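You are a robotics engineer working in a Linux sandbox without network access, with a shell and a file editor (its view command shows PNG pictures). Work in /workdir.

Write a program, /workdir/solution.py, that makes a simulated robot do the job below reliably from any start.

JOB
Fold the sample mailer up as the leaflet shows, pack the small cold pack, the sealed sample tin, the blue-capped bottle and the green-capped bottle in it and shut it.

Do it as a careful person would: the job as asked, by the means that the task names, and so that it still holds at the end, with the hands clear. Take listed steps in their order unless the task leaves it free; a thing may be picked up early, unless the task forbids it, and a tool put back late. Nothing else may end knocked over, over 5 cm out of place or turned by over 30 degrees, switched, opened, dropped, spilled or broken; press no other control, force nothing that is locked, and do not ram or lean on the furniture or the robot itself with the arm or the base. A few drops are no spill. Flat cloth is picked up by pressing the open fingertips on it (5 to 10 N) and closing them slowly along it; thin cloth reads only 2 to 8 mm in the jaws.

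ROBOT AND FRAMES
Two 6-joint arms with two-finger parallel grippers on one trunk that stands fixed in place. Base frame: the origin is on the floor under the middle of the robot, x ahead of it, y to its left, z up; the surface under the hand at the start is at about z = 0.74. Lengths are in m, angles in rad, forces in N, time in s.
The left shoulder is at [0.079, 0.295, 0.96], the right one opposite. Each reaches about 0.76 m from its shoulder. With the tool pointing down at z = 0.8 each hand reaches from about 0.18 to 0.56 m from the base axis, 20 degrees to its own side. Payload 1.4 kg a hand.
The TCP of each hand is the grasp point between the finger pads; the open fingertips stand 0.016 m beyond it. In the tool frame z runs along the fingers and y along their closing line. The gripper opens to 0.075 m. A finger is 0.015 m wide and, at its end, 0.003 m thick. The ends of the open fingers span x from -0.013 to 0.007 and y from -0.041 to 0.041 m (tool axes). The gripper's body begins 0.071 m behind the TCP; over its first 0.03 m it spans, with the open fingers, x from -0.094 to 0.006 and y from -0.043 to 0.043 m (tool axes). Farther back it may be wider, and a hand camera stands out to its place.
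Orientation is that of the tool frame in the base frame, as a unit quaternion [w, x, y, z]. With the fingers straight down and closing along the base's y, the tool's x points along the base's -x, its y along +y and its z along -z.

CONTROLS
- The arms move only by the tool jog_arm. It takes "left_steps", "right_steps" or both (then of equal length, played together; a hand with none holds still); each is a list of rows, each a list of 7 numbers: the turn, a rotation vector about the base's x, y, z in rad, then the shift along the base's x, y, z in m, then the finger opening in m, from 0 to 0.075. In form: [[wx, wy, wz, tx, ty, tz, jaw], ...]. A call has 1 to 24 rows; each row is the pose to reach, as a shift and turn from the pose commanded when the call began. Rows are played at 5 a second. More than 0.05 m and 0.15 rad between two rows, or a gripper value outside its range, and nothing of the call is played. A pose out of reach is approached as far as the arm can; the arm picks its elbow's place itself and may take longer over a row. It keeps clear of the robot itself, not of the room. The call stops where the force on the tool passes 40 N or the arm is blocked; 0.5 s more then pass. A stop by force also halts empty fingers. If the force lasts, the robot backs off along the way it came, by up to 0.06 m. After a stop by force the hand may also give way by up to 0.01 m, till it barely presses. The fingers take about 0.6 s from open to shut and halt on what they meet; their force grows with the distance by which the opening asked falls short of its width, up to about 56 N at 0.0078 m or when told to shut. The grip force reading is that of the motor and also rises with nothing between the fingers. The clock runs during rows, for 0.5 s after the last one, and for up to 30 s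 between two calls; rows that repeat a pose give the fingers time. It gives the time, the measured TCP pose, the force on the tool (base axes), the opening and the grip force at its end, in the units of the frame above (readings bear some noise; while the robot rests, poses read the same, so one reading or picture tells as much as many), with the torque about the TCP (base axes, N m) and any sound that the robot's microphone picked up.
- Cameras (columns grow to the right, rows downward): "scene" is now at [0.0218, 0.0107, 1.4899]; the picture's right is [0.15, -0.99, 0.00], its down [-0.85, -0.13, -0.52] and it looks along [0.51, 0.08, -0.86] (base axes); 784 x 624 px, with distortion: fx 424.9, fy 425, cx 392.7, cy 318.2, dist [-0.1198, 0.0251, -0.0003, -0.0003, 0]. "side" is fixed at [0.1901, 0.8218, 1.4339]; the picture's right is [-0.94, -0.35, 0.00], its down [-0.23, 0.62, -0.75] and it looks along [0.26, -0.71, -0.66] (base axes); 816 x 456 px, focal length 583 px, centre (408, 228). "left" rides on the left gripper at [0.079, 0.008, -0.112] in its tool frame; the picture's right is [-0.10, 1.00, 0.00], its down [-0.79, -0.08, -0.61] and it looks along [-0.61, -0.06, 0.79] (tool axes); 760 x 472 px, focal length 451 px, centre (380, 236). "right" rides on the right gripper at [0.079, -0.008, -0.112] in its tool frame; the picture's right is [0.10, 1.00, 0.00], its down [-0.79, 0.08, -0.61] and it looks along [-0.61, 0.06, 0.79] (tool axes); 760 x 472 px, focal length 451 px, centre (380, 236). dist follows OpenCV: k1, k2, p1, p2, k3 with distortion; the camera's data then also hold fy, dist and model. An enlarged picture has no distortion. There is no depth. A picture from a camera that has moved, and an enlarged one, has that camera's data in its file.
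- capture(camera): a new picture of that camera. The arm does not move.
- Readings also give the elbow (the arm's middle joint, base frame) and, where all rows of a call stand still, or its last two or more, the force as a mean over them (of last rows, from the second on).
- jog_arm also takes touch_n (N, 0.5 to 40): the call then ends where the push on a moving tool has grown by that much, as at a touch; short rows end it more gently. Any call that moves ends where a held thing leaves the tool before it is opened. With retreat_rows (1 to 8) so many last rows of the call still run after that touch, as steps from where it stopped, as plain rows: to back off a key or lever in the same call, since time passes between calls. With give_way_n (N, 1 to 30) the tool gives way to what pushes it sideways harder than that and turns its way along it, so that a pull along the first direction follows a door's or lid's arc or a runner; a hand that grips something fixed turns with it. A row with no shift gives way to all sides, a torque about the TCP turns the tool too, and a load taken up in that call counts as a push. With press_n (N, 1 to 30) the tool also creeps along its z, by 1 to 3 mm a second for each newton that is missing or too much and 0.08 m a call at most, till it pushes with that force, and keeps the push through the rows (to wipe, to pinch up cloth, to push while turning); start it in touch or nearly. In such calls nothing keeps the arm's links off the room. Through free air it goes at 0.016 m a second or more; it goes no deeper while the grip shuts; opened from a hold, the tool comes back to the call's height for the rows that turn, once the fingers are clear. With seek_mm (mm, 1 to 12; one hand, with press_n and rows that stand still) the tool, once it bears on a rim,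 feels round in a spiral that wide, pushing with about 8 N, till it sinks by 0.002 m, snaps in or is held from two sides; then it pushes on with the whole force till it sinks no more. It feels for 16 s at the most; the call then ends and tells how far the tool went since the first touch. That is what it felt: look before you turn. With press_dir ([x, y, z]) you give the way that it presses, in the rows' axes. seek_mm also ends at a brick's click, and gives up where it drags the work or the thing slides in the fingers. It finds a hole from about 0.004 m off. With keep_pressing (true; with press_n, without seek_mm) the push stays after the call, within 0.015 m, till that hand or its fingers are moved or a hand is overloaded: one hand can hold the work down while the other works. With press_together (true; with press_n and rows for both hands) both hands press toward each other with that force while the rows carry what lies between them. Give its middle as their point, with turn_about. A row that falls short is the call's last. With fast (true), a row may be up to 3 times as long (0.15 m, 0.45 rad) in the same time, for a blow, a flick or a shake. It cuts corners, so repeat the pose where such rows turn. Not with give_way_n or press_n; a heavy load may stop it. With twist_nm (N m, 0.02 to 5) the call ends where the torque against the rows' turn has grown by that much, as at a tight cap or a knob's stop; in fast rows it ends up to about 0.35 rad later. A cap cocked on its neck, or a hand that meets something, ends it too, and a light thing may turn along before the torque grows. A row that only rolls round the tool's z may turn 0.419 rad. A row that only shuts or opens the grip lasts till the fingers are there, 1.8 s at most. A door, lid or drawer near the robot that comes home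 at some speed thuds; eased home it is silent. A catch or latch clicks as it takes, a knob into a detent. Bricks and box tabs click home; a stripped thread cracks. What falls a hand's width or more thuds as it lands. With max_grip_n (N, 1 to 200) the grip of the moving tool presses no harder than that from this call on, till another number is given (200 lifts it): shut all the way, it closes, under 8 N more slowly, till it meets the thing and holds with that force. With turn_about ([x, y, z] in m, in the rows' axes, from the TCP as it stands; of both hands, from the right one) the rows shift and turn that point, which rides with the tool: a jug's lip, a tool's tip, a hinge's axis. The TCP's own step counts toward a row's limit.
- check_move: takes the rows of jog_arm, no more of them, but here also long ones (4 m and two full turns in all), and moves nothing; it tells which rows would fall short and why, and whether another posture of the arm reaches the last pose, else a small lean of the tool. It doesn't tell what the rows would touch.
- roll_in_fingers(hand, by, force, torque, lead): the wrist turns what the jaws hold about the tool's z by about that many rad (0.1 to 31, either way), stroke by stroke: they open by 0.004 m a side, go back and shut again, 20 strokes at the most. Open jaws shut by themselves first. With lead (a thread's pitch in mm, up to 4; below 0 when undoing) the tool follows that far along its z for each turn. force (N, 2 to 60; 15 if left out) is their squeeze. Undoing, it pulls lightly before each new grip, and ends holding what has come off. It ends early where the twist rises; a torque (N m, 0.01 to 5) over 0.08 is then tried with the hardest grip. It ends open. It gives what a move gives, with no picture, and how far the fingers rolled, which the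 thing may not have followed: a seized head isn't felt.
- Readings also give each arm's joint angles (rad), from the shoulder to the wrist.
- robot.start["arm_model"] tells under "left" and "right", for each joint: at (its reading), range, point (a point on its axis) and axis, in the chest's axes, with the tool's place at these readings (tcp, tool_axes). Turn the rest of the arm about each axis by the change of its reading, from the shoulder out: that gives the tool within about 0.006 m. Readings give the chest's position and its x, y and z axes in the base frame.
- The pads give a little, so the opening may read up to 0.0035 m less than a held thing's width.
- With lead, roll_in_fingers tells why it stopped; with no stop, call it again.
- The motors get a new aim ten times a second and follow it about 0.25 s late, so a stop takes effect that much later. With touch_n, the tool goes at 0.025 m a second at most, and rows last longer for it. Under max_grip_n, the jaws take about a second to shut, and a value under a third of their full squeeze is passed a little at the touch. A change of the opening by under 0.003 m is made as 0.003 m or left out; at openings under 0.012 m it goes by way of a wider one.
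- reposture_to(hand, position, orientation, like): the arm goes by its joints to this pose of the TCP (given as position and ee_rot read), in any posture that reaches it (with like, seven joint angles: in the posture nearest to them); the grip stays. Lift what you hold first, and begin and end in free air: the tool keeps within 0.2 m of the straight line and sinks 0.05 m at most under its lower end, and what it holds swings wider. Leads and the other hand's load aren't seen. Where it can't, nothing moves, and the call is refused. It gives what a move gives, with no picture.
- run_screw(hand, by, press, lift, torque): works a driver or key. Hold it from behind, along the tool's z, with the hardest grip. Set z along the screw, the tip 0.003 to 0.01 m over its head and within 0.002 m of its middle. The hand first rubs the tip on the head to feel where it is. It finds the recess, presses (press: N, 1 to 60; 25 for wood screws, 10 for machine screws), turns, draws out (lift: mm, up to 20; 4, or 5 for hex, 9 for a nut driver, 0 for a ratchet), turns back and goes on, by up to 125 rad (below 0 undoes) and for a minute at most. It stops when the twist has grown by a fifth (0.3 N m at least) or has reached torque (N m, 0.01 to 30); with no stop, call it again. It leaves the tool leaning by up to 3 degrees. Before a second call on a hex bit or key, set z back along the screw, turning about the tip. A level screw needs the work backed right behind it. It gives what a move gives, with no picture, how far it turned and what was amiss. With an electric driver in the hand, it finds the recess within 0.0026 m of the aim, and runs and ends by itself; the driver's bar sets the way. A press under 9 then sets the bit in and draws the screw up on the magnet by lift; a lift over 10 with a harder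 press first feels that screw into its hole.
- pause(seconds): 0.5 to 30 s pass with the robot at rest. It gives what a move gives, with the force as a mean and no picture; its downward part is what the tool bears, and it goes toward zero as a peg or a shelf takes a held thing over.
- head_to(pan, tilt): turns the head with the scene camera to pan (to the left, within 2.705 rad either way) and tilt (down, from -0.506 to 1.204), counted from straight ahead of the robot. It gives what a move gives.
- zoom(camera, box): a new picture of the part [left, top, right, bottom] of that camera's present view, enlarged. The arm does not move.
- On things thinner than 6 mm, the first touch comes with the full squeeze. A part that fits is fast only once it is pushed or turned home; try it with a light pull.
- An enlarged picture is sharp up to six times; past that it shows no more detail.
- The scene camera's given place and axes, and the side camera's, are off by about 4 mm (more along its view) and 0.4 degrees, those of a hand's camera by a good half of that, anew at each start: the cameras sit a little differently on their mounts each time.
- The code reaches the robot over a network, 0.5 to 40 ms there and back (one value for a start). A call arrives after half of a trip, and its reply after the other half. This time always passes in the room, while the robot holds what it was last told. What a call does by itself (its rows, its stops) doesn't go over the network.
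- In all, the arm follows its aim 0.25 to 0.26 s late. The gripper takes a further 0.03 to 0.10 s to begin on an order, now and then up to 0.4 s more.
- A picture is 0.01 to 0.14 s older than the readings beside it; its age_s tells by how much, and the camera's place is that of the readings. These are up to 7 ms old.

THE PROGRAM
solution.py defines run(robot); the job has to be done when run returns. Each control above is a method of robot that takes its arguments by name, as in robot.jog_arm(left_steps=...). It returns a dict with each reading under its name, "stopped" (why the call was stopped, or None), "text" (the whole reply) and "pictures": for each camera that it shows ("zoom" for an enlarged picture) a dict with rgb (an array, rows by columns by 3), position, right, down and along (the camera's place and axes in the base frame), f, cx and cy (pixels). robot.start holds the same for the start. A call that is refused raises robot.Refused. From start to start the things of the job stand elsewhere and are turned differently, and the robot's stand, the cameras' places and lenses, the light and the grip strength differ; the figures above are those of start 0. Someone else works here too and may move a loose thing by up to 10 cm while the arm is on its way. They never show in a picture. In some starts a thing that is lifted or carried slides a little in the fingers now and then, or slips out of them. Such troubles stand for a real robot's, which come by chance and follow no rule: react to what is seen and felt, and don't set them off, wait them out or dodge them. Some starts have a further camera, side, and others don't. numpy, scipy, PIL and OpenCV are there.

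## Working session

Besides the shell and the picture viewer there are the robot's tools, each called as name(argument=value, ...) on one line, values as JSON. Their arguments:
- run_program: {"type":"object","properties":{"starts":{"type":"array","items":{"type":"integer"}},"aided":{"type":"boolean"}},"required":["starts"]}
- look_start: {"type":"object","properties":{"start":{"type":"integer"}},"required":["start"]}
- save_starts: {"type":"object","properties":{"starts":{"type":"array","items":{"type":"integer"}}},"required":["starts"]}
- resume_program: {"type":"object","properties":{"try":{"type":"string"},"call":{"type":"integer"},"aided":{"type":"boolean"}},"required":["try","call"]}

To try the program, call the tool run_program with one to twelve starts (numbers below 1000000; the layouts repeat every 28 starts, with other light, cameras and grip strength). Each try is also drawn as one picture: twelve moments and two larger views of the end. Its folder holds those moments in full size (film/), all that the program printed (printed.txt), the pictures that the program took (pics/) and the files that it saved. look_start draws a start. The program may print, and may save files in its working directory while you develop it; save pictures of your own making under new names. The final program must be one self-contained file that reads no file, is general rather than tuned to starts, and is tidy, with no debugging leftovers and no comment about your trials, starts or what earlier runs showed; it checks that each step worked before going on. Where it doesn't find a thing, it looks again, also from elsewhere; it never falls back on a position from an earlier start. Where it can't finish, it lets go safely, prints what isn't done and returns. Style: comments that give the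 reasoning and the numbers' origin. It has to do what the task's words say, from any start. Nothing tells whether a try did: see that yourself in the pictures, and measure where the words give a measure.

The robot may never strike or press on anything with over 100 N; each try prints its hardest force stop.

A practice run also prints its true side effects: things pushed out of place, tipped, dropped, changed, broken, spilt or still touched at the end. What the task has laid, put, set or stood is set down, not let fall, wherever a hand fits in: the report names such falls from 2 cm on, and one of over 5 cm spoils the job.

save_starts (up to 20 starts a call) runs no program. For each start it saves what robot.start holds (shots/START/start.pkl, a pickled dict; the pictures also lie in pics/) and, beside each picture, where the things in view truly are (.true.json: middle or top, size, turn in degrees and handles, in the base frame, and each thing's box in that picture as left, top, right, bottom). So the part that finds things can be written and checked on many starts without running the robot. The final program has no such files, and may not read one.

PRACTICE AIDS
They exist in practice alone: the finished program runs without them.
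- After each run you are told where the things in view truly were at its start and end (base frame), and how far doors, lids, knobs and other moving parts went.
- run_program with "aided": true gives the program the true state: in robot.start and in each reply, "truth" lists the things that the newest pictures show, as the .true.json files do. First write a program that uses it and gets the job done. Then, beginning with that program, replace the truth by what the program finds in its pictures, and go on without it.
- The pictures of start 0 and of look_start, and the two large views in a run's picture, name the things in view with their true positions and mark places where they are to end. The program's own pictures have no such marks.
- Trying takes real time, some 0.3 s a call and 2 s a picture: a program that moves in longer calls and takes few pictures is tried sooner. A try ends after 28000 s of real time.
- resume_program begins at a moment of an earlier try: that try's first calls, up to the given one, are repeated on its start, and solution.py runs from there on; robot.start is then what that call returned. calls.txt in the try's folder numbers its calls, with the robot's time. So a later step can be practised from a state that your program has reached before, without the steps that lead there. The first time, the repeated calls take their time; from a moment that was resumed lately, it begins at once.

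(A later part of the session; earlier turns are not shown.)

```bash
cd /workdir; cat dev/core.py dev/model.py dev/blank.py
```

```text
import itertools

import cv2
import numpy as np
from scipy.spatial.transform import Rotation

TABLE = 0.74
BOARD = 0.003
SIDE = {'left': 1, 'right': -1}
UP = np.array([0.0, 0.0, 1.0])
DOWN = np.diag([-1.0, 1.0, -1.0])
TIP = np.array([0.0, 0.0, 0.016])


def rot(w):
    return cv2.Rodrigues(np.asarray(w, float))[0]


def rotvec(R):
    return Rotation.from_matrix(R).as_rotvec()


def rx(deg):
    return rot([np.radians(deg), 0, 0])


def ry(deg):
    return rot([0, np.radians(deg), 0])


def rz(deg):
    return rot([0, 0, np.radians(deg)])


def from_quat(q):
    return Rotation.from_quat([q[1], q[2], q[3], q[0]]).as_matrix()


def to_quat(R):
    x, y, z, w = Rotation.from_matrix(R).as_quat()
    return [float(w), float(x), float(y), float(z)]


def unit(v):
    v = np.asarray(v, float)
    return v / np.linalg.norm(v, axis=-1, keepdims=True)


def skew(v):
    return np.array([[0, -v[2], v[1]], [v[2], 0, -v[0]], [-v[1], v[0], 0]])


def orthonormal(M):
    u, _, v = np.linalg.svd(M)
    return u @ v


class Failed(Exception):
    """A step that can't be done."""


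# ---------------------------------------------------------------- cameras

class View:
    """A picture with its camera; c is the camera's place, R its axes (right, down, along)."""

    def __init__(self, pic):
        self.rgb = pic['rgb']
        self.c = np.array(pic['position'], float)
        self.R = orthonormal(np.array([pic['right'], pic['down'], pic['along']], float).T)
        self.f = np.array([pic['f'], pic.get('fy', pic['f'])])
        self.centre = np.array([pic['cx'], pic['cy']])
        self.dist = np.array(pic['dist'] if pic.get('dist') is not None else [0.0] * 5)

    def project(self, P, c=None, R=None):
        d = (np.asarray(P) - (self.c if c is None else c)) @ (self.R if R is None else R)
        u = d[..., :2] / np.maximum(d[..., 2:], 1e-3)
        if self.dist.any():
            # The tangential terms are worth under 0.2 px and are left out.
            r = np.minimum((u * u).sum(-1, keepdims=True), 2.5)
            u = u * (1 + r * (self.dist[0] + r * (self.dist[1] + r * self.dist[4])))
        return u * self.f + self.centre

    def on_plane(self, uv, z):
        d = u = (np.asarray(uv, float) - self.centre) / self.f
        for _ in range(8):
            r = (u * u).sum(-1, keepdims=True)
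            u = d / (1 + r * (self.dist[0] + r * (self.dist[1] + r * self.dist[4])))
        ray = np.concatenate([u, np.ones_like(u[..., :1])], -1) @ self.R.T
        return self.c + ray * (z - self.c[2]) / ray[..., 2:]

    def sample(self, image, uv, border=0):
        uv = (uv - 0.5).astype(np.float32)
        return cv2.remap(image, uv[..., 0], uv[..., 1], cv2.INTER_LINEAR, borderValue=border)


# ---------------------------------------------------------------- arms

JOINTS = [0, 1, 3, 4, 5, 6]
DEAD_BAND = np.array([0.0045, 0.016, 0.010, 0.008, 0.008, 0.007])
STIFFNESS = np.array([80.0, 80.0, 80.0, 10.0, 10.0, 10.0])


class Arm:
    def __init__(self, name, start):
        m = start['arm_model'][name]
        chest = np.array(start['chest position'])
        self.name, self.side = name, SIDE[name]
        self.q0 = np.array(m['at'])[JOINTS]
        self.limits = np.array(m['range'])[JOINTS]
        self.points = np.array(m['point'])[JOINTS] + chest
        self.axes = unit(np.array(m['axis'])[JOINTS])
        self.p0 = np.array(m['tcp']) + chest
        self.R0 = orthonormal(np.array(m['tool_axes']).T)
        # joint offsets, base shift and turn, camera shift and turn, sag of joints 2-4
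        self.prior = np.array([0.03] * 6 + [0.015] * 3 + [0.008] * 3 + [0.003] * 3 + [0.005] * 3 + [0.006] * 3)
        self.cal = np.zeros(21)
        self.sights = []
        self.lag = np.zeros(6)
        self.bias = np.zeros(6)
        self.jaw = 0.075
        self.read(start)
        self.cmd = self.p_read, self.R_read
        self.q_aim = self.q.copy()
        self.aim = self.pose()

    def read(self, reply):
        self.q = np.array(reply[self.name + '_joint angles'])[JOINTS]
        self.p_read = np.array(reply[self.name + '_position'])
        self.R_read = from_quat(reply[self.name + '_ee_rot'])
        self.width = reply[self.name + '_gripper_width']
        self.force = np.array(reply[self.name + '_wrist_force'])

    def chain(self, q):
        """The TCP's pose by the maker's model, and each joint's axis and point."""
        R, t = np.eye(3), np.zeros(3)
        axes, points = np.empty((6, 3)), np.empty((6, 3))
        for i in range(6):
            axes[i], points[i] = R @ self.axes[i], R @ self.points[i] + t
            R = R @ rot(self.axes[i] * (q[i] - self.q0[i]))
            t = points[i] - R @ self.points[i]
        return R @ self.p0 + t, R @ self.R0, axes, points

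    def tip(self, q, cal=None):
        """The true pose of the shut fingertips at the readings q, and its Jacobian."""
        cal = self.cal if cal is None else cal
        p, R, axes, points = self.chain(q + cal[:6])
        hand = p + R @ [-0.04, 0, -0.11]
        p = p + R @ TIP
        J = np.r_[np.cross(axes, p - points).T, axes.T]
        reach = np.cross(axes[1], [0, 0, -1.0])
        sag = J[:, 1:4] @ (cal[18:] * -10 * ((hand - points[1:4]) @ reach))
        B = rot(cal[9:12])
        p = self.points[0] + cal[6:9] + B @ (p + sag[:3] - self.points[0])
        return p, B @ rot(sag[3:]) @ R, J

    def pose(self):
        return self.tip(self.q)[:2]

    def solve(self, p, R, q=None):
        """Joint readings that put the fingertips at p, R, and by how much they miss it."""
        q = (self.q_aim if q is None else q).copy()
        low, high = self.limits[:, 0] + 0.06, self.limits[:, 1] - 0.06
        for _ in range(40):
            x, Q, J = self.tip(q)
            e = np.r_[p - x, 0.1 * cv2.Rodrigues(R @ Q.T)[0].ravel()]
            if np.linalg.norm(e) < 1e-4:
                break
            J[3:] *= 0.1
            g = J.T @ e
            J[:, ((q <= low) & (g < 0)) | ((q >= high) & (g > 0))] = 0
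            d = np.linalg.solve(J.T @ J + 2e-5 * np.eye(6), J.T @ e)
            if np.abs(d).max() < 1e-4:
                break
            q = np.clip(q + d * min(1, 0.4 / np.abs(d).max()), low, high)
        return q, np.linalg.norm(e)

    def reaches(self, p, R):
        """Whether the pose can be had with the elbow bent enough to leave room for corrections."""
        q, miss = self.solve(p, R, np.array([0.0, 0.6, 1.5, 0.5, 1.57, 0.0]))
        return miss < 0.001 and q[2] > 0.75

    def camera(self, mount, q, cal=None):
        cal = self.cal if cal is None else cal
        p, R, _ = self.tip(q, cal)
        return p + R @ (mount[0] + cal[12:15]), R @ rot(cal[15:18]) @ mount[1]

    def mount(self, view):
        """The hand camera's stated pose in the frame of the fingertips."""
        return self.R_read.T @ (view.c - self.p_read) - TIP, self.R_read.T @ view.R

    def calibrate(self):
        def errors(cal):
            out = []
            for q, mount, c, R, root in self.sights:
                c1, R1 = self.camera(mount, q, cal)
                out.append(root @ np.r_[c1 - c, cv2.Rodrigues(R1 @ R.T)[0].ravel()])
            return np.array(out)
        for k in range(4):
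            e = errors(self.cal)
            w = 1 / np.sqrt(1 + (e * e).sum(1) / 12) if k else np.ones(len(e))
            J = np.stack([(errors(self.cal + d) - e) / 1e-5 for d in 1e-5 * np.eye(21)], -1)
            J = (J * w[:, None, None]).reshape(-1, 21)
            self.cal -= np.linalg.solve(J.T @ J + np.diag(self.prior ** -2.0),
                                        J.T @ (e * w[:, None]).ravel() + self.cal / self.prior ** 2)
        self.q_aim = self.q.copy()
        self.aim = self.pose()
        return np.linalg.norm(errors(self.cal), axis=1)

    def command(self, p, R, force=None):
        """The pose to command so that the fingertips go to p, R and push with force."""
        q, miss = self.solve(p, R)
        self.miss = max(getattr(self, 'miss', 0), miss)
        self.lag = np.clip(self.lag + 4 * (q - self.q_aim), -DEAD_BAND, DEAD_BAND)
        self.q_aim, self.aim = q, (p, R)
        q = q + self.lag + self.bias
        if force is not None:
            q = q + self.tip(self.q_aim)[2].T @ force / STIFFNESS
        return self.chain(np.clip(q, self.limits[:, 0] + 0.02, self.limits[:, 1] - 0.02))[:2]


class Rig:
    def __init__(self, robot):
        self.robot = robot
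        self.reply = robot.start
        self.left, self.right = self.arms = [Arm(n, robot.start) for n in SIDE]
        self.clicks = 0
        for a in self.arms:
            a.push = np.zeros(6)

    def take(self, reply):
        self.reply = reply
        for a in self.arms:
            a.read(reply)
        self.clicks = getattr(self, 'clicks', 0) + sum(line.count('click') for line in reply['text'].split('\n') if line.startswith('heard'))
        for line in reply['text'].split('\n'):
            if line and not line.startswith(('left_', 'right_', 'time', 'chest', 'head', 'left joints', 'right joints', 'stops so far')):
                print('  reply:', line)
        return reply

    def pause(self, seconds=0.5):
        self.take(self.robot.pause(seconds=seconds))

    def reposture(self, arm, p, R):
        q, _ = arm.solve(p, R)
        x, Q = arm.chain(q)[:2]
        self.take(self.robot.reposture_to(hand=arm.name, position=x.tolist(), orientation=to_quat(Q)))
        arm.cmd, arm.q_aim, arm.aim = (x, Q), q, (p, R)
        arm.lag = np.clip(q - arm.q, -DEAD_BAND, DEAD_BAND)

    def move(self, paths, speed=0.15, hold=0, **options):
        """paths: {arm: [(p, R, jaw, push), ...]}; the arms reach their n-th points together."""
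        rows = {a: [] for a in paths}
        for k in range(max(len(p) for p in paths.values())):
            legs, n = {}, 1
            for a, path in paths.items():
                p, R, jaw, push = (*path[min(k, len(path) - 1)], None, None, None)[:4]
                p0, R0 = a.aim
                p = p0 if p is None else np.asarray(p, float)
                w = np.zeros(3) if R is None else rotvec(R @ R0.T)
                push = np.r_[[] if push is None else push, np.zeros(6)][:6]
                jaw = a.jaw if jaw is None else jaw
                legs[a] = p0, p - p0, R0, w, a.jaw if min(jaw, a.jaw) >= 0.012 else jaw, jaw, a.push, push
                n = max(n, np.linalg.norm(p - p0) / (0.2 * speed), np.linalg.norm(w) / 0.11,
                        np.linalg.norm(push - a.push) / 3, abs(jaw - a.jaw) / 0.0125)
            n = int(np.ceil(n - 1e-6))
            for a, (p0, d, R0, w, j0, j1, f0, f1) in legs.items():
                for t in np.arange(1, n + 1) / n:
                    rows[a].append((*a.command(p0 + t * d, rot(t * w) @ R0, f0 + t * (f1 - f0)), j0 + t * (j1 - j0)))
                a.jaw, a.push = j1, f1
        for a in rows:
            rows[a] += rows[a][-1:] * hold
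            if a.miss > 0.008:
                print('  miss', a.name, round(a.miss, 3), a.q_aim.round(2))
            a.miss = 0
        return self.play(rows, **options)

    def play(self, rows, **options):
        fine = {a: [] for a in rows}
        last = {a: a.cmd for a in rows}
        for k in range(len(next(iter(rows.values())))):
            d = {a: (rows[a][k][0] - last[a][0], rotvec(rows[a][k][1] @ last[a][1].T)) for a in rows}
            n = int(max(max(np.linalg.norm(t) / 0.049, np.linalg.norm(w) / 0.147) for t, w in d.values())) + 1
            for a, (t, w) in d.items():
                fine[a] += [(last[a][0] + t * i / n, rot(w * i / n) @ last[a][1], rows[a][k][2]) for i in range(1, n + 1)]
                last[a] = rows[a][k][:2]
        for k in range(0, len(next(iter(fine.values()))), 24):
            steps = {}
            for a, part in fine.items():
                part = part[k:k + 24]
                steps[a.name + '_steps'] = [[*rotvec(R @ a.cmd[1].T).tolist(), *(p - a.cmd[0]).tolist(),
                                             float(np.clip(jaw, 0, 0.075))] for p, R, jaw in part]
                a.cmd = part[-1][:2]
            reply = self.take(self.robot.jog_arm(**steps, **options))
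            if reply['stopped'] or 'out of reach' in reply['text']:
                print('  stopped:', [(a.q.round(2), a.force) for a in rows])
                for a in rows:
                    a.cmd, a.q_aim, a.aim, a.push = (a.p_read, a.R_read), a.q.copy(), a.pose(), np.zeros(6)
                raise Failed('the arm was stopped')

    def go(self, arm, p=None, R=None, jaw=None, push=None, **options):
        return self.move({arm: [(p, R, jaw, push)]}, **options)

    def settle(self, *arms, within=0.0015, tries=3):
        """Creep up on the aim: each joint that is off gets the full lead over its friction."""
        for _ in range(tries):
            off = [a for a in arms if np.linalg.norm(a.pose()[0] - a.aim[0]) > within]
            if not off:
                return
            for a in off:
                e = a.q_aim - a.q
                want = np.where(np.abs(e) > 0.0015, np.sign(e) * DEAD_BAND, a.lag)
                same = want * a.lag > 0.5 * DEAD_BAND ** 2
                a.bias = np.clip(a.bias + np.where(same, 0.8, 0.4) * e, -0.06, 0.06)
                a.lag = want
            self.move({a: [(None, None, None, a.push)] for a in off}, hold=1)

    def track(self, arm, path, **options):
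        """Follow a path point by point and lean into what holds the hand back."""
        for point in path:
            self.move({arm: [point]}, **options)
            arm.bias = np.clip(arm.bias + 0.6 * (arm.q_aim - arm.q), -0.06, 0.06)
            if getattr(self, 'watch', None): self.watch(arm)

# ---------------------------------------------------------------- the mailer
def mirrored(half):
    return half + [(x, -y) for x, y in half[::-1] if y]


# name: parent, a point of the crease, the direction away from it, outline (flat blank, mm)
PANELS = {
    'base': (None, None, None, mirrored([(-54, 103.3), (54, 103.3)])),
    'front wall': ('base', (-54, 0), (-1, 0), mirrored(
        [(-108.3, 0), (-109.8, 5.6), (-113.8, 9.6), (-119.3, 11.2), (-119.3, 100.2), (-54, 100.2)])),
    'back wall': ('base', (54, 0), (1, 0), mirrored([(54, 100.2), (118.6, 100.2)])),
    'lid': ('back wall', (118.6, 0), (1, 0), mirrored([(118.6, 91.6), (223, 91.6)])),
    'flap': ('lid', (223, 0), (1, 0), mirrored(
        [(223, 87.7), (262, 87.7), (270, 86.2), (277.6, 81.4), (282.4, 74.2), (284, 65.8)]))}
for name, s in SIDE.items():
    for part, parent, y, outline in (
            ('front ear', 'front wall', 100.2, [(-57.5, 100.2), (-117.1, 100.2), (-116, 124.8), (-101.6, 150), (-60.5, 150)]),
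            ('back ear', 'back wall', 100.2, [(57.5, 100.2), (117.1, 100.2), (116, 124.8), (101.6, 150), (60.5, 150)]),
            ('outer wall', 'base', 103.3, [(-55.6, 103.3), (-55.6, 168.2), (55.6, 168.2), (55.6, 103.3)]),
            ('wall top', name + ' outer wall', 168.2, [(-52, 168.2), (-52, 175.1), (52, 175.1), (52, 168.2)]),
            ('inner wall', name + ' wall top', 175.1, [(-51.6, 175.1), (-47.8, 238), (47.8, 238), (51.6, 175.1)]),
            ('wing', 'lid', 91.6, [(121.3, 91.6), (124.3, 103), (128.3, 112), (134.2, 120.8), (142.2, 129.8), (153, 139),
                                 (166.6, 148.3), (198.3, 148.3), (218.8, 91.6)])):
        PANELS[name + ' ' + part] = parent, (0, s * y), (0, s), [(x, s * y) for x, y in outline]


def panel_frames(angles):
    """For each panel (R, t): a point p of the flat blank lies at R p + t (mm, the mailer's frame)."""
    frames = {'base': (np.eye(3), np.zeros(3))}
    for name, (parent, point, away, _) in PANELS.items():
        if parent:
            R, t = frames[parent]
            pivot = np.array([*point, 1.5])
            Q = R @ rot(np.radians(angles.get(name, 0)) * np.array([away[1], -away[0], 0.0]))
            frames[name] = Q, R @ pivot + t - Q @ pivot
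    return frames

# ---------------------------------------------------------------- the flat blank
OUTLINE = [
    [(-108.3, 0), (-109.8, 5.6), (-113.8, 9.6), (-119.3, 11.2), (-119.3, 100.2)],
    [(-117.1, 100.2), (-116, 124.8), (-101.6, 150), (-60.5, 150)],
    [(-55.6, 152), (-55.6, 168.7)], [(-51.9, 168.7), (-47.8, 237)],
    [(47.8, 237), (51.9, 168.7)], [(55.5, 168.7), (55.5, 152)],
    [(61.5, 150), (101.6, 150), (116, 124.8), (117.1, 100.2)],
    [(124.3, 103), (128.3, 112), (134.2, 120.8), (142.2, 129.8), (153, 139), (166.6, 148.3), (198.3, 148.3),
     (218.3, 93.3)],
    [(224.5, 87.7), (262, 87.7), (270, 86.2), (277.6, 81.4), (282.4, 74.2), (284, 65.8), (284, 0)],
    [(17, 94.5), (40, 94.5), (40, 99), (17, 99), (17, 94.5)],
    [(-40, 94.5), (-17, 94.5), (-17, 99), (-40, 99), (-40, 94.5)]]


def outline_samples(step=3.0):
    P, N = [], []
    for k, line in enumerate(OUTLINE):
        for a, b in zip(np.array(line[:-1], float), np.array(line[1:], float)):
            length = np.linalg.norm(b - a)
            d = (b - a) / length
            n = max(1, int((length - 2) / step))
            for t in (np.arange(n) + 0.5) / n:
                p = a + d * (1 + t * (length - 2))
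                for s in (1, -1):
                    P.append([p[0] / 1000, s * p[1] / 1000, BOARD])
                    N.append([-d[1], s * d[0], 0])
    return np.array(P), np.array(N)


EDGE_POINTS, EDGE_NORMALS = outline_samples()


def card_maps(rgb):
    """How card-coloured each pixel is (0 to 1), and where the robot's black parts hide the view."""
    f = cv2.GaussianBlur(rgb.astype(np.float32), (0, 0), 0.8)
    brown, light = f[..., 0] - 0.5 * (f[..., 1] + f[..., 2]), f.mean(2)
    card = brown > 0.6 * np.percentile(brown, 99)
    brown /= max(np.median(brown[card]), 1.0)
    box = np.ones((7, 7), np.uint8)
    dark = ((light < 0.5 * np.median(light[card])) & (brown < 0.3)).astype(np.uint8)
    return np.clip(brown, 0, 1), cv2.dilate(cv2.morphologyEx(dark, cv2.MORPH_OPEN, box), box).astype(np.float32)


def fit_camera(view, P, N, radii=(60, 40, 25, 12, 6, 4, 3)):
    """The camera pose at which the edge points P (outward normals N) lie on the card's edges."""
    card, dark = card_maps(view.rgb)
    c, R = view.c, view.R
    for r in np.repeat(radii, 2):
        uv = view.project(P, c, R)
        along = view.project(P + 1e-3 * np.cross([0, 0, 1], N), c, R) - uv
        n = unit(np.c_[along[:, 1], -along[:, 0]] + 1e-9)
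        n *= np.sign((n * (view.project(P + 1e-3 * N, c, R) - uv)).sum(1))[:, None]
        ds = max(0.5, r / 20)
        s = np.arange(-r - 2 * ds, r + 2.1 * ds, ds)
        line = uv[:, None] + s[None, :, None] * n[:, None]
        g, hidden = view.sample(card, line), view.sample(dark, line, 1) > 0
        cross = (g[:, :-1] >= 0.5) & (g[:, 1:] < 0.5) & ~hidden[:, :-1] & ~hidden[:, 1:]
        at = s[:-1] + ds * (g[:, :-1] - 0.5) / np.maximum(g[:, :-1] - g[:, 1:], 1e-6)
        ok = cross.any(1) & ((P - c) @ R[:, 2] > 0.03)
        y = at[np.arange(len(P)), np.argmin(np.where(cross, np.abs(at), 1e9), 1)][ok]
        J = np.stack([((view.project(P[ok], c + e[:3], rot(e[3:]) @ R) - uv[ok]) * n[ok]).sum(1) / 1e-5
                      for e in 1e-5 * np.eye(6)], 1)
        w = np.ones(len(y))
        for _ in range(5):
            H = J.T @ (J * w[:, None])
            x = np.linalg.solve(H + r * r * np.diag([1e3] * 3 + [10.0] * 3), J.T @ (w * y))
            w = 1 / (1 + ((y - J @ x) / (r / 5)) ** 2) ** 2
        c, R = c + x[:3], rot(x[3:]) @ R
    seen = ~hidden.any(1)
    return c, R, H, int((np.abs(y) < 1.5).sum()), int(seen.sum())


def sight(rig, arm, origin, Rm):
    rig.pause()
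    view = View(rig.robot.capture(camera=arm.name)['pictures'][arm.name])
    mount = arm.mount(view)
    view.c, view.R = arm.camera(mount, arm.q)
    c, R, H, good, seen = fit_camera(view, origin + EDGE_POINTS @ Rm.T, EDGE_NORMALS @ Rm.T)
    print('sight', arm.name, good, seen, ((c - view.c) * 1000).round(1), np.degrees(rotvec(R @ view.R.T)).round(1))
    if good < 80 or good < 0.7 * seen:
        return False
    # The model's own scatter (0.6 mm, 0.002 rad at the hand) comes on top of the fit's.
    cov = 10 * np.linalg.inv(H + np.eye(6)) + np.diag([0.0006 ** 2] * 3 + [0.002 ** 2] * 3)
    arm.sights.append((arm.q.copy(), mount, c, R, np.linalg.cholesky(np.linalg.inv(cov)).T))
    return True
```

```bash
cd /workdir; cat dev/job.py
```

```text
def wrench(force, arm_of_force):
    return np.r_[force, np.cross(arm_of_force, force)]


def lean(arm, out=0, back=0, yaw=0):
    """Fingers down; the hand leans out to its own side and back toward the robot (degrees)."""
    return ry(-back) @ rx(-arm.side * out) @ rz(-arm.side * yaw) @ DOWN


def facing(away, out, back=0):
    """Fingers that close along the level direction away, the hand leaning that way and toward the robot."""
    s = np.sign(away[1])
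    return rz(np.degrees(np.arctan2(-s * away[0], s * away[1]))) @ ry(-back) @ rx(-s * out) @ DOWN


class Mailer:
    def __init__(self):
        self.origin, self.yaw = np.array([0.4, 0, TABLE]), 0.0
        self.angles = dict.fromkeys(list(PANELS)[1:], 0.0)

    @property
    def R(self):
        return rz(self.yaw)

    def at(self, *point):
        return self.origin + self.R @ point / 1000

    def local(self, p):
        return self.R.T @ (p - self.origin) * 1000

    def on(self, panel, point, **angles):
        """Where a point of the flat blank is now, and how its panel is turned."""
        R, t = panel_frames({**self.angles, **angles})[panel]
        return self.at(*(R @ point + t)), self.R @ R


# Panels that are small enough for a fingertip on them to drag the blank (mm).
DRAG_POINTS = np.array([(x, s * y, 2) for x, y in ((0, 135), (87, 122), (-87, 122), (175, 115), (175, 45), (250, 55), (-87, 55), (87, 55))
                        for s in (1, -1)])


class Item:
    def __init__(self, name, size, y, tilt=0, slide=0):
        self.name, self.y, self.tilt, self.slide = name, y, tilt, slide
        self.length, self.width, self.height = np.array(size) / 1000
        self.round = self.length == self.width
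        self.grip_z = min(0.4 * self.height, 0.009)
        self.centre = self.yaw = None


class Job:
    def __init__(self, robot):
        self.rig = Rig(robot)
        self.box = Mailer()

    def drag_tracks(self, origin, yaw):
        """The two fingertips' tracks for as much of the way as one drag can go."""
        box = self.box
        start, end = box.origin + DRAG_POINTS @ box.R.T / 1000, origin + DRAG_POINTS @ rz(yaw).T / 1000
        best = -1, None
        for share in (1, 0.8, 0.6, 0.45, 0.3, 0.2):
            steps = np.linspace(0, share, 7)
            for k, lead in enumerate(DRAG_POINTS):
                track = np.array([start[k] + t * (end[k] - start[k]) + (DRAG_POINTS - lead) @ rz(box.yaw + t * (yaw - box.yaw)).T / 1000
                                  for t in steps])
                x, y = track[..., 0], track[..., 1]
                middle = (track[:, k] + np.array([rz(box.yaw + t * (yaw - box.yaw)) @ ([55, 0, 0] - lead) for t in steps]) / 1000)[:, 0]
                if middle.min() < min(middle[0], self.edge + 0.04) - 0.001:
                    continue
                usable = (x.min(0) > max(self.edge + 0.015, 0.26)) & (x.max(0) < 0.57)
                away = np.maximum(np.diff(x, axis=0), 0).sum(0)
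                apart = (y[:, :, None] - y[:, None] - 0.2 * np.abs(x[:, :, None] - x[:, None])).min(0)
                fit = usable & usable[:, None] & (apart > 0.13) & (y.min(0) > -0.1)[:, None] & (y.max(0) < 0.1)
                score = np.where(fit, 1 + 0.3 * share + np.minimum(apart, 0.22) - 2 * np.maximum(away, away[:, None]), -1)
                pair = np.unravel_index(score.argmax(), score.shape)
                if score[pair] > best[0]:
                    best = score[pair], [track[:, i] for i in pair], share, DRAG_POINTS[list(pair)].tolist(), away[list(pair)], apart[pair]
        if best[1] is None:
            raise Failed('no hold on the blank')
        print('drag', best[2:])
        self.planned = best[1][0][-1] - rz(box.yaw + best[2] * (yaw - box.yaw)) @ best[3][0] / 1000, box.yaw + best[2] * (yaw - box.yaw)
        return dict(zip(self.rig.arms, best[1]))

    def drag(self, origin, yaw):
        rig = self.rig
        tracks = self.drag_tracks(origin, yaw)
        rig.move({a: [(T[0] + [0, 0, 0.06], lean(a, 20, np.interp(T[:, 0].max(), [0.42, 0.57], [0, 15]), 60), 0), (T[0] + [0, 0, 0.008],)]
                  for a, T in tracks.items()})
        rig.settle(*rig.arms, within=0.003)
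        down = np.array([0, 0, -6.0])
        rig.move({a: [(T[0],), (None, None, None, down)] for a, T in tracks.items()}, speed=0.012, hold=1)
        paths = {}
        for a, T in tracks.items():
            pull = 5 * unit(np.gradient(T, axis=0) + 1e-9) * min(1, np.linalg.norm(T[-1] - T[0]) / 0.01)
            pull[:, 0] = np.minimum(pull[:, 0], 1.5)
            paths[a] = [(p, None, None, down + f) for p, f in zip(T, pull)]
        rig.move(paths, speed=0.06, hold=1)
        print('  dragged', [(a.force, (a.pose()[0] - a.aim[0]) * 1000) for a in rig.arms])
        rig.move({a: [(a.pose()[0], None, None, down / 2), (a.pose()[0] + [0, 0, 0.002],), (a.pose()[0] + [0, 0, 0.06],)] for a in rig.arms})

    def span_fold(self, arm, edge, away, back=12, grip=12, N=18):
        """edge: a point of the panel's free edge; away: the direction from its crease to that edge."""
        rig, box = self.rig, self.box
        away = box.R @ [*away, 0]
        axis = np.cross(away, UP)
        Q0 = rot(axis * np.radians(-2.4)) @ facing(away, 0, back)
        s = -np.sign(Q0[:, 1] @ away)
        inner = lambda Q, w: Q @ [0.007, s * w / 2, 0]
        pivot = box.at(*edge, 2) - 0.0705 * away
        p = pivot - inner(Q0, 0.075)
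        for _ in range(4):
            rig.move({arm: [(p + 0.06 * UP, Q0, 0.075), (p + 0.007 * UP,)]})
            rig.settle(arm)
            rig.move({arm: [(p,), (None, None, None, wrench(-10 * UP, Q0 @ [0.007, 0, 0]))]}, speed=0.012, hold=1)
            rig.go(arm, pivot - inner(Q0, 0.0705), push=wrench(-N * UP, inner(Q0, 0.03)))
            arm.jaw = 0
            rig.go(arm, push=arm.push, hold=5, max_grip_n=grip)
            w = np.clip(arm.width, 0.066, 0.072)
            print('  span', arm.width, end='')
            path = []
            for turn in np.arange(5, 41, 5):
                Q = rot(axis * np.radians(turn)) @ Q0
                path.append((pivot - inner(Q, w), Q, 0, wrench(-N * UP, inner(Q, w)) + np.r_[0, 0, 0, axis * 0.2 * min(turn / 25, 1)]))
            rig.move({arm: path}, hold=1)
            held = arm.width > 0.052
            print('  top', arm.width)
            arm.jaw = 0.075
            rig.go(arm, push=arm.push, hold=1, max_grip_n=200)
            rig.move({arm: [(arm.aim[0] + 0.002 * UP,), (arm.aim[0] + 0.03 * UP + 0.005 * away,), (p + 0.06 * UP, Q0)]})
            if held:
                return
        raise Failed('a flat panel could not be lifted')

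    def on_wall(self, side, y, angle, r, out, force=0):
        """A point of a path: the shut fingertips on the outer face of the front (side -1) or back wall."""
        box, a = self.box, np.radians(angle)
        along, normal = np.array([side * np.cos(a), 0, np.sin(a)]), np.array([-side * np.sin(a), 0, np.cos(a)])
        clear = 1.5 + 3 * abs(np.sin(np.radians(angle + out)))
        return box.at(*([54 * side, y, 1.5] + r * along - clear * normal)), facing(side * box.R[:, 0], out), 0, force * box.R @ normal

    def wall_arc(self, side, y, first, last, rest):
        """The path that takes a wall from one angle to another; rest: where it would stay by itself."""
        path = []
        for angle in np.linspace(first, last, 2 + int(abs(last - first) / 12)):
            r = np.interp(angle, [60, 140], [56, 52])
            out = np.interp(angle, *(([25, 60, 140], [55, 55, 52]) if side < 0 else ([45, 90, 140], [70, 52, 44])))
            path.append(self.on_wall(side, y, angle, r, out, np.clip(angle - rest, 0, 13 + 0.35 * angle) * 5 / r))
        return path

    def press_at(self, arm, point, Q, N, first=None, come=np.zeros(3), high=0.1):
        rig = self.rig
        p = self.box.at(*point) + (0.003 * abs(Q[2, 1]) + 0.007 * abs(Q[2, 0])) * UP
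        rig.move({arm: [(p + come + high * UP, Q if first is None else first, 0), (p + come + 0.012 * UP,), (p + 0.008 * UP, Q)]})
        rig.settle(arm, within=0.003)
        rig.move({arm: [(p - 0.001 * UP,), (None, None, None, -N * UP)]}, speed=0.012, hold=1)
        print('  hold', self.box.local(arm.pose()[0]), arm.force)

    def let_up(self, arm, *shifts, Q=None):
        p = arm.pose()[0]
        self.rig.move({arm: [(p,), (p + 0.008 * UP, Q)] + [(p + d,) for d in shifts]})

    def crease(self, side, y, angle, seconds):
        rig, box = self.rig, self.box
        pusher = rig.arms[side < 0]
        Q, need = pusher.aim[1], (13 + 0.35 * angle) * 5 / 52
        extra = 0
        for k in range(6):
            x, _, z = box.local(pusher.pose()[0])
            r = np.hypot(side * x - 54, z - 1.5)
            now = np.degrees(np.arctan2(z - 1.5, side * x - 54) + 2 / r)
            print('  wall', round(now), round(r), round(extra, 1), pusher.force)
            if k and now > angle - 2:
                break
            extra = min(extra + (0.5 * np.radians(angle - now) * r if k else 0), 17)
            p, _, _, push = self.on_wall(side, y, angle, np.clip(r, 48, 55), 45, need + extra)
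            rig.move({pusher: [(p, Q, 0, push)]}, speed=0.04, hold=1)
        self.peek(box.at(0, 0, 40), half=200)
        rig.pause(seconds)
        rest = 0.667 * (angle - 12)
        rig.move({pusher: self.wall_arc(side, y, angle - 8, rest - 20, rest + 10)}, speed=0.08)

    def slip_under(self, arm, edge, away):
        rig = self.rig
        rig.move({arm: [(edge + 0.01 * away + 0.05 * UP, facing(away, 55), 0), (edge + 0.01 * away + 0.014 * UP,)]})
        rig.settle(arm, within=0.003)
        rig.go(arm, edge + 0.008 * away + 0.0075 * UP, speed=0.015)
        rig.settle(arm)
        rig.go(arm, edge - 0.008 * away + 0.009 * UP, speed=0.02)
        print('  under', self.box.local(arm.pose()[0]), arm.force)

    def raise_back(self, y=-30):
        rig, box = self.rig, self.box
        L, R = rig.arms
        X = box.R[:, 0]
        rig.move({L: [(box.at(295, y, 80), facing(X, 58), 0)]})
        self.press_at(R, (-28, y, 3), facing(-X, 33), 22)
        rig.go(L, box.at(295, y, 15))
        rig.settle(L)
        swing = [self.on_wall(1, y, a, np.interp(a, [14, 108], [200, 208]), np.interp(a, [44, 108], [60, 45]), 1) for a in np.linspace(14, 116, 10)]
        back = [self.on_wall(1, y, a, 205, out) for a, out in ((85, 52), (70, 58), (55, 64), (40, 68))]
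        rig.move({L: [(box.at(260, y, 12),)] + swing + swing[-1:] * 5 + back + [(box.at(190, y, 60), facing(X, 70))]}, speed=0.09)
        self.peek(box.at(0, 0, 40), half=200, update=True)
        rig.move({L: [(box.at(130, y, 36),)] + self.wall_arc(1, y, 40, 136, 42)}, speed=0.06)
        self.crease(1, y, 156, 25)
        self.let_up(R, 0.1 * UP - 0.05 * X)
        self.peek(box.at(0, 0, 40), half=200, update=True)

    def raise_front(self, y=-30):
        rig, box = self.rig, self.box
        L, R = rig.arms
        X = box.R[:, 0]
        rig.move({L: [(box.at(200, y, 90), facing(X, 55)), (box.at(190, y, 262), facing(X, 20, 40)), (box.at(-15, y, 258), facing(X, 0, 40)), (box.at(-15, y, 150), facing(X, 0, 22))],
                  R: [(box.at(-132, y, 60), facing(-X, 55), 0)]})
        self.press_at(L, (17, -10, 3), facing(X, 0, 27), 15, come=-0.025 * X)
        self.peek(box.at(0, 0, 40), half=200)
        self.slip_under(R, box.at(-118, y, 0), -X)
        rig.move({R: self.wall_arc(-1, y, 25, 138, 18)}, speed=0.06)
        self.crease(-1, y, 155, 25)
        self.let_up(L, 0.1 * UP - 0.025 * X)
        self.peek(box.at(0, 0, 40), half=200, update=True)

    def on_front(self, arm, y, angle=88, r=42):
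        """The pose of a hand that holds the front wall from its top edge."""
        box, a = self.box, np.radians(angle)
        return box.at(-54 - r * np.cos(a), y, 1.5 + r * np.sin(a)), box.R @ ry(angle - 90) @ lean(arm, 25, 0, 90)

    def take_front(self, arm, y):
        rig = self.rig
        p, Q = self.on_front(arm, y)
        rig.move({arm: [(p - 0.06 * Q[:, 2], Q, 0.04), (p,)]})
        rig.settle(arm, within=0.003)
        arm.jaw = 0
        rig.go(arm, hold=4, max_grip_n=200)
        print('  pinch', arm.width)
        self.grasp = self.box.local(arm.pose()[0]), self.box.yaw, arm.pose()[1]

    def leave_front(self, arm):
        p, Q = arm.aim
        self.rig.move({arm: [(None,), (None, None, 0.03), (None,), (None,), (p - 0.06 * Q[:, 2],)]})

    def carry(self, arm, origin, yaw, y=-20):
        rig, box = self.rig, self.box
        self.take_front(arm, y)
        path = []
        for box.origin, box.yaw in zip(np.linspace(box.origin, origin, 12), np.linspace(box.yaw, yaw, 12)):
            p, Q = self.on_front(arm, y)
            path.append((p + 0.006 * UP, Q))
        rig.move({arm: path + [(p + 0.002 * UP,)]}, speed=0.08)
        rig.settle(arm, within=0.003)
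        self.leave_front(arm)

    def on_ear(self, arm, end, angle, Q, force=True):
        """A point of a path: the shut fingertips on the outer face of a front (end -1) or back ear."""
        box, s, a = self.box, arm.side, np.radians(angle)
        r, z = np.interp(angle, [90, 150], [41, 38]), np.interp(angle, [80, 120], [22, 17])
        wall = np.radians(box.angles['front wall' if end < 0 else 'back wall'])
        along, normal = np.array([-end * np.sin(a), s * np.cos(a), 0]), np.array([-end * np.cos(a), -s * np.sin(a), 0])
        clear = 1.5 + 6 * abs(Q[:, 0] @ normal) + 3 * abs(Q[:, 1] @ normal)
        p = np.array([end * (54 + z / np.tan(wall)), s * 100.2, z]) + r * along - clear * normal
        return box.at(*p), box.R @ Q, 0, force * np.clip(angle + 25, 0, 22 + 0.35 * angle) * 1.5 / r * box.R @ normal

    def fold_ear(self, arm, end, angle=141):
        rig, box = self.rig, self.box
        aside = box.R @ [0, 0.05 * arm.side, 0]
        if end > 0:
            Q = lean(arm, 54, 10)
            p = self.on_ear(arm, end, box.angles[arm.name + ' back ear'] - 22, Q)[0]
            rig.move({arm: [(p + aside + 0.05 * UP, box.R @ Q, 0), (p + 0.6 * aside,), (p,)]})
            rig.move({arm: [self.on_ear(arm, end, a, Q) for a in np.linspace(box.angles[arm.name + ' back ear'], 80, 8)]}, speed=0.05, hold=3)
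            rig.go(arm, arm.aim[0] + 1.6 * aside + 0.02 * UP)
            first, turn = 15, lambda a: lean(arm, 36, 27, 88)
            rig.go(arm, R=box.R @ turn(0))
        else:
            first, turn = box.angles[arm.name + ' front ear'] - 22, lambda a: lean(arm, 42, np.interp(a, [40, 140], [20, -8]), np.interp(a, [90, 160], [90, 60]))
        p, Q = self.on_ear(arm, end, first, turn(first))[:2]
        rig.move({arm: [(p + aside + 0.04 * UP, Q, 0), (p + 0.4 * aside,), (p,)]})
        rig.track(arm, [self.on_ear(arm, end, a, turn(a)) for a in [*np.arange(first + 22, angle - 8, 16), angle, angle]], speed=0.06)
        self.peek(box.at(0, 100 * arm.side, 30), half=150)
        rig.pause(15)
        arm.bias[:] = 0
        rig.move({arm: [self.on_ear(arm, end, a, turn(a), False) for a in (115, 90, 65)]}, speed=0.08)
        rig.go(arm, arm.aim[0] + 1.2 * aside + 0.04 * UP)

    def straighten(self, arm):
        rig, box, s = self.rig, self.box, arm.side
        rig.move({arm: [(box.at(0, 170 * s, 190), box.R @ lean(arm, 45, 38)), (box.at(150, 125 * s, 190),), (box.at(150, 65 * s, 182),)]})
        rig.move({arm: [(box.at(55, 65 * s, 188),)]}, speed=0.08, hold=2)
        print('  nudge', box.local(arm.pose()[0]), arm.force)
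        self.peek(box.at(0, 50 * s, 30), half=170)
        rig.move({arm: [(box.at(115, 65 * s, 186),), (box.at(115, 150 * s, 195),), (box.at(0, 200 * s, 150),)]}, speed=0.08)
        self.peek(box.at(0, 50 * s, 30), half=170, update=True)

    def beside(self, arm, y, z, out, jaw=0, push=(0, 0), back=22, x=-8):
        """A point of a path at the arm's own side wall; y, z: where the outer fingertip is."""
        box, s = self.box, arm.side
        Q = box.R @ rx(-s * out) @ ry(-back) @ DOWN
        return box.at(x, s * y, z) - s * jaw / 2 * Q[:, 1], Q, jaw, box.R @ [0, s * push[0], push[1]]

    def follow(self, holder):
        """The box goes with the hand that holds it."""
        box = self.box
        p, Q = holder.pose()
        box.yaw = self.grasp[1] + np.degrees(rotvec(Q @ self.grasp[2].T)[2])
        box.origin[:2] = (p - box.R @ self.grasp[0] / 1000)[:2]
        print('  follow', box.origin, round(box.yaw, 1))

    def swing_side(self, arm, holder):
        rig, box = self.rig, self.box
        p = holder.aim[0]
        rig.move({arm: [self.beside(arm, 260, 70, 55, back=5, x=-22), self.beside(arm, 256, 13, 55, back=5, x=-22)], holder: [(None,), (p + 0.028 * UP,)]})
        rig.settle(arm, holder, within=0.003)
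        rig.go(arm, *self.beside(arm, 222, 10, 55, back=5, x=-22), speed=0.05)
        rig.move({holder: [(p,), (None, None, None, -12 * UP)]}, speed=0.04)
        self.follow(holder)
        path = []
        for angle in np.linspace(10, 90, 8):
            a, r = np.radians(angle), np.interp(angle, [10, 90], [121, 112])
            path.append(self.beside(arm, 103.3 + r * np.cos(a) + 4 * np.sin(a), 1.5 + r * np.sin(a) - 3 * np.cos(a), np.interp(angle, [50, 90], [55, 45]),
                                    push=(-np.sin(a), np.cos(a)), back=min(22, angle / 2), x=np.interp(angle, [10, 90], [-22, -8])))
        rig.move({arm: path}, speed=0.08)
        self.follow(holder)
        path = []
        for angle in np.arange(0, 106, 15):
            a, r = np.radians(angle), 38
            path.append(self.beside(arm, 103.3 - r * np.sin(a) + 4 * np.cos(a), 66.4 + r * np.cos(a) + 4 * np.sin(a), np.interp(angle, [0, 90], [45, 30]),
                                    push=(-3.5 * np.cos(a), -3.5 * np.sin(a))))
        rig.track(arm, path, speed=0.06)
        self.peek(box.at(0, 100 * arm.side, 50), half=150)
        rig.pause(10)
        arm.bias[:] = 0
        rig.move({arm: [self.beside(arm, 85, 95, 36), self.beside(arm, 125, 100, 45), self.beside(arm, 180, 82, 45)]}, speed=0.1)

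    def over(self, arm, y, z, out, jaw, push):
        """As beside, but y, z: where the inner fingertip is."""
        p, Q, _, push = self.beside(arm, y, z, out, 0, push)
        return p + arm.side * jaw / 2 * Q[:, 1], Q, jaw, push

    def roll_side(self, arm, holder):
        rig, box = self.rig, self.box
        rig.go(arm, *self.over(arm, 155, 102, 45, 0.07, (0, 0)), hold=3)
        for part in ([(100, 102, 36, 0.07, (-1, -0.5)), (64, 94, 26, 0.07, (-1, -1.5))],
                     [(56, 78, 19, 0.07, (0, -2.5)), (54, 63, 12, 0.066, (0, -3))],
                     [(55, 44, 6, 0.054, (0, -3))], [(63, 28, 2, 0.044, (0, -2))], [(76, 16, 0, 0.03, (0, -1))]):
            self.follow(holder)
            rig.track(arm, [self.over(arm, *k) for k in part], speed=0.05)
            print('  roll', box.local(arm.pose()[0]), box.local(arm.aim[0]), arm.width, arm.force)
            self.peek(box.at(0, 100 * arm.side, 50), half=130)
        arm.bias[:] = 0
        rig.move({arm: [self.beside(arm, 106, 14, 0, 0.02), self.beside(arm, 104, 14, 0, 0.013)]})
        self.seat_side(arm, holder)

    def seat_side(self, arm, holder):
        rig, box, s = self.rig, self.box, arm.side
        rig.clicks = 0
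        for k in range(3):
            rig.go(arm, *self.beside(arm, 99, 14, 0, 0), hold=5, max_grip_n=200)
            print('  squeezed', box.local(arm.pose()[0]), arm.width, arm.force)
            self.peek(box.at(0, 100 * s, 50), half=130)
            if arm.width < 0.0105:
                break
            rig.move({arm: [self.beside(arm, 106, 12, 0, 0.024, (0, -6))]}, hold=2)
        for grip in (8, 4):
            rig.go(arm, push=-7 * UP, hold=3, max_grip_n=grip)
            print('  relaxed', box.local(arm.pose()[0]), arm.width, arm.force)
            self.peek(box.at(0, 100 * s, 50), half=130)
        rig.go(arm, None, None, 0.026, hold=3)
        self.peek(box.at(0, 100 * s, 50), half=130)
        rig.go(arm, *self.beside(arm, 112, 95, 0, 0.026))

    def press_ridge(self, arm):
        self.press_at(arm, (0, 96 * arm.side, 69), self.box.R @ lean(arm, 5, 20, 85), 22, high=0.04)
        self.let_up(arm, 0.05 * UP)

    def plan_grasp(self, arm, item):
        """The handiest grasp: heading, pitch along the thing, roll about it."""
        p = np.array([*item.centre[:2], TABLE + item.grip_z])
        best = np.degrees(np.arctan2(*(p - arm.points[0])[1::-1]))
        options = []
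        for flip, skew_ in itertools.product((0, 180), (0, 10, -10, 20, -20, 30, -30)):
            heading = best + skew_ if item.round else (item.yaw + flip + skew_ - best + 180) % 360 - 180 + best
            if abs(heading - best) < 112:
                options += [(abs(skew_) / 10 + abs(pitch - 22) / 10 + abs(roll) / 5 + abs(heading - best) / 60, heading, pitch, roll)
                            for pitch in (22, 30, 14) for roll in (0, 8 * np.sign(best - heading))]
        for _, heading, pitch, roll in sorted(options):
            Q = rz(heading) @ rx(roll) @ ry(-pitch) @ DOWN
            if all(arm.reaches(x, Q) for x in (p, p + 0.06 * UP)):
                print('  grasp', item.name, round(heading), round(item.yaw), pitch, roll)
                return p, Q, pitch
        raise Failed(f'the {item.name} is out of reach')

    def pick(self, arm, item):
        rig = self.rig
        p, Q, pitch = self.plan_grasp(arm, item)
        rig.move({arm: [(p + 0.1 * UP - 0.03 * unit((p - arm.points[0]) * [1, 1, 0]), Q, 0.075), (p + 0.05 * UP,)]})
        rig.pause()
        rig.robot.capture(camera=arm.name)
        rig.go(arm, p + 0.016 * UP)
        rig.settle(arm, within=0.003)
        rig.go(arm, p, speed=0.03)
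        rig.settle(arm)
        arm.jaw = 0
        rig.go(arm, hold=8, max_grip_n=20)
        print('  picked', arm.width, (arm.pose()[0] - p) * 1000)
        rig.go(arm, p + 0.06 * UP)
        return pitch

    def place(self, arm, item, pitch):
        rig, box = self.rig, self.box
        y, z, tilt = item.y, 1000 * (item.grip_z + BOARD), item.tilt
        Q = box.R @ rx(tilt) @ ry(-pitch) @ DOWN
        rig.move({arm: [(box.at(-10, 220 * arm.side, 115), box.R @ ry(-pitch) @ DOWN), (box.at(0, y - 0.6 * tilt, 110), Q), (box.at(0, y - 0.6 * tilt, 85),)]})
        rig.settle(arm)
        rig.go(arm, box.at(2, y + item.slide, z + 20), speed=0.06)
        rig.go(arm, box.at(2, y + item.slide, z + 6), speed=0.03)
        rig.go(arm, box.at(9, y, z + 5), speed=0.03)
        rig.settle(arm)
        rig.go(arm, box.at(9, y, z + 1), speed=0.015, hold=1)
        print('  placed', box.local(arm.pose()[0]), arm.width, arm.force)
        rig.go(arm, jaw=item.width + 0.005, hold=3)
        rig.go(arm, box.at(0, y - 1.2 * tilt, 100), speed=0.08)

    def bend_flap(self, arm):
        rig, box, s = self.rig, self.box, arm.side
        x, z = unit([1, -s, 0]), unit([-1, -s, 0])

        def hold(lid, flap):
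            p, R = box.on('flap', (258, 62 * s, 1.5), lid=lid, flap=flap)
            return p, R @ np.c_[x, np.cross(z, x), z]
        first = box.angles['lid'], box.angles['flap']
        p, Q = hold(*first)
        rig.move({arm: [(box.at(20, 200 * s, 200), box.R @ lean(arm, 45, 20, -40), 0.075), (p + box.R @ [0, 0.06 * s, 0], Q), (p,)]})
        rig.settle(arm, within=0.003)
        arm.jaw = 0
        rig.go(arm, hold=5, max_grip_n=200)
        print('  flap', arm.width)
        rig.move({arm: [hold(*a) for a in np.linspace(first, (-30, 116), 10)]})
        rig.settle(arm, within=0.003)
        self.peek(box.at(80, 0, 130), half=200)
        rig.pause(3)
        arm.bias[:] = 0
        rig.move({arm: [hold(*a) for a in np.linspace((-30, 116), (-22, 65), 6)]})
        p, Q = arm.aim
        rig.move({arm: [(None, None, 0.04), (None,), (None,), (p - 0.06 * Q[:, 2],), (box.at(20, 200 * s, 200), box.R @ lean(arm, 45, 20, 0))]})
        self.peek(box.at(80, 0, 130), half=200, update=True)

    def on_wing(self, arm, y, n, jaw, push=(0, 0), lid=0):
        """A point of a path; y, n: how far the front pad's tip is outside the wing's crease and in front of the lid."""
        box, s = self.box, arm.side
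        p, R = box.on('lid', (161, s * (91.6 + y), 1.5 + n), lid=lid)
        return p + jaw / 2 * box.R[:, 0], box.R @ lean(arm, np.interp(y, [-20, 30], [75, 66]), 0, 90), jaw, R @ [0, s * push[0], push[1]]

    def bend_wing(self, arm):
        rig, box, s = self.rig, self.box, arm.side
        lid = box.angles['lid']
        rig.move({arm: [(box.at(30, 215 * s, 130), box.R @ lean(arm, 60, 10, 60), 0.02), self.on_wing(arm, 95, 10, 0.02, lid=lid), self.on_wing(arm, 80, -26, 0.02, lid=lid), self.on_wing(arm, 38, -26, 0.02, lid=lid)]})
        path = []
        for angle in np.arange(10, 131, 20):
            a = np.radians(angle)
            normal = np.array([-np.sin(a), np.cos(a)])
            y, n = 37 * np.array([np.cos(a), np.sin(a)]) - (1.5 + 3 * max(np.cos(a), 0)) * normal
            path.append(self.on_wing(arm, y, n, np.interp(angle, [10, 70], [0.02, 0.075]), np.interp(angle, [10, 130], [1.5, 3]) * normal, np.interp(angle, [10, 90], [lid + 15, -5])))
        rig.track(arm, path[:4], speed=0.06)
        self.peek(box.at(60, 90 * s, 110), half=170)
        rig.track(arm, path[4:], speed=0.06)
        print('  wing', box.local(arm.pose()[0]), box.local(arm.aim[0]))
        self.peek(box.at(60, 90 * s, 110), half=170)
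        rig.track(arm, [self.on_wing(arm, -30, 24, 0.045, (-1.5, 0))], speed=0.06)
        self.peek(box.at(60, 90 * s, 110), half=170)
        rig.go(arm, *self.on_wing(arm, -30, 11, 0.0125, (-1.5, 0)), speed=0.06, hold=20)
        print('  wing', box.local(arm.pose()[0]), box.local(arm.aim[0]), arm.width)
        self.peek(box.at(60, 90 * s, 110), half=170)
        arm.bias[:] = 0
        rig.move({arm: [self.on_wing(arm, -25, 62, 0.075, lid=-12), self.on_wing(arm, 70, 62, 0.075, lid=-12), (box.at(-10, 210 * s, 140), box.R @ lean(arm, 45, 15, 60))]}, speed=0.08)
        self.peek(box.at(60, 90 * s, 110), half=170, update=True)

    def on_flap(self, arm, lid, flap, back, force=0, off=0):
        """A point of a path: one fingertip on the flap, the other on the lid or, while it is steep, behind it."""
        box = self.box
        p, R = box.on('flap', (264, 0, -off), lid=lid, flap=flap)
        Q = box.R @ lean(arm, 28, back, 90)
        across = Q[:, 1] * np.sign(Q[:, 1] @ box.R[:, 0])
        hinge, S = box.on('lid', (118.6, 0, 0), lid=lid)
        jaw = np.interp(lid, [20, 32], [0.075, min((hinge - p) @ S[:, 2] / (across @ S[:, 2]), 0.075)])
        return p + jaw / 2 * across, Q, jaw, force * unit(box.R[:, 0] - UP)

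    def tuck(self, arm, other):
        rig, box = self.rig, self.box
        lid, rest = box.angles['lid'], box.angles['flap']
        p, Q = self.on_flap(arm, lid, rest, 36, off=14)[:2]
        rig.move({arm: [(box.at(0, 170 * arm.side, 220), Q, 0.075), (p + box.R @ [0, 0.13 * arm.side, 0.015],), (p + 0.015 * UP,), (p,)]})
        for part in ([(0, 76, 32, 1), (15, 86, 26, 2)], [(24, 94, 22, 2.5), (32, 100, 20, 3)]):
            rig.track(arm, [self.on_flap(arm, *k) for k in part], speed=0.06)
            print('  tuck', box.local(arm.pose()[0]), box.local(arm.aim[0]), arm.width)
            self.peek(box.at(0, 0, 90), half=200)
        s = other.side
        rig.move({other: [(box.at(85, 150 * s, 130), box.R @ lean(other, 54, 0, 90), 0), (box.at(80, -15 * s, 48),), (box.at(68, -15 * s, 48),)]})
        rig.settle(other, within=0.002)
        for k in ((40, 108, 25, 3.5), (46, 113, 29, 4), (50, 114, 32, 4), (56, 114, 36, 4), (62, 112, 40, 4)):
            rig.track(arm, [self.on_flap(arm, *k)], speed=0.05)
            print('  tuck', box.local(arm.pose()[0]), box.local(arm.aim[0]), arm.width)
            self.peek(box.at(0, 0, 70), half=170)
        arm.bias[:] = 0
        path = []
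        for lid, back in ((62, 36), (70, 30), (80, 20), (89, 12)):
            Q = box.R @ lean(arm, 28, back, 90)
            across = Q[:, 1] * np.sign(Q[:, 1] @ box.R[:, 0])
            path.append((box.on('lid', (200, 0, -2), lid=lid)[0] - 0.0375 * across, Q, 0.075, -2.5 * UP))
        rig.move({arm: path[:1], other: [(box.at(85, -15 * s, 55),)]}, speed=0.05)
        self.peek(box.at(0, 0, 70), half=170)
        rig.move({arm: path[1:], other: [(box.at(90, 150 * s, 130),)]}, speed=0.05)
        self.peek(box.at(0, 0, 70), half=170)
        rig.go(arm, push=-8 * UP, hold=2)
        print('  lid', box.local(arm.pose()[0]), arm.force)
        self.peek(box.at(0, 0, 50), half=170)
        rig.pause(25)
        self.let_up(arm, 0.06 * UP)
        self.peek(box.at(0, 0, 50), half=170, update=True)
```

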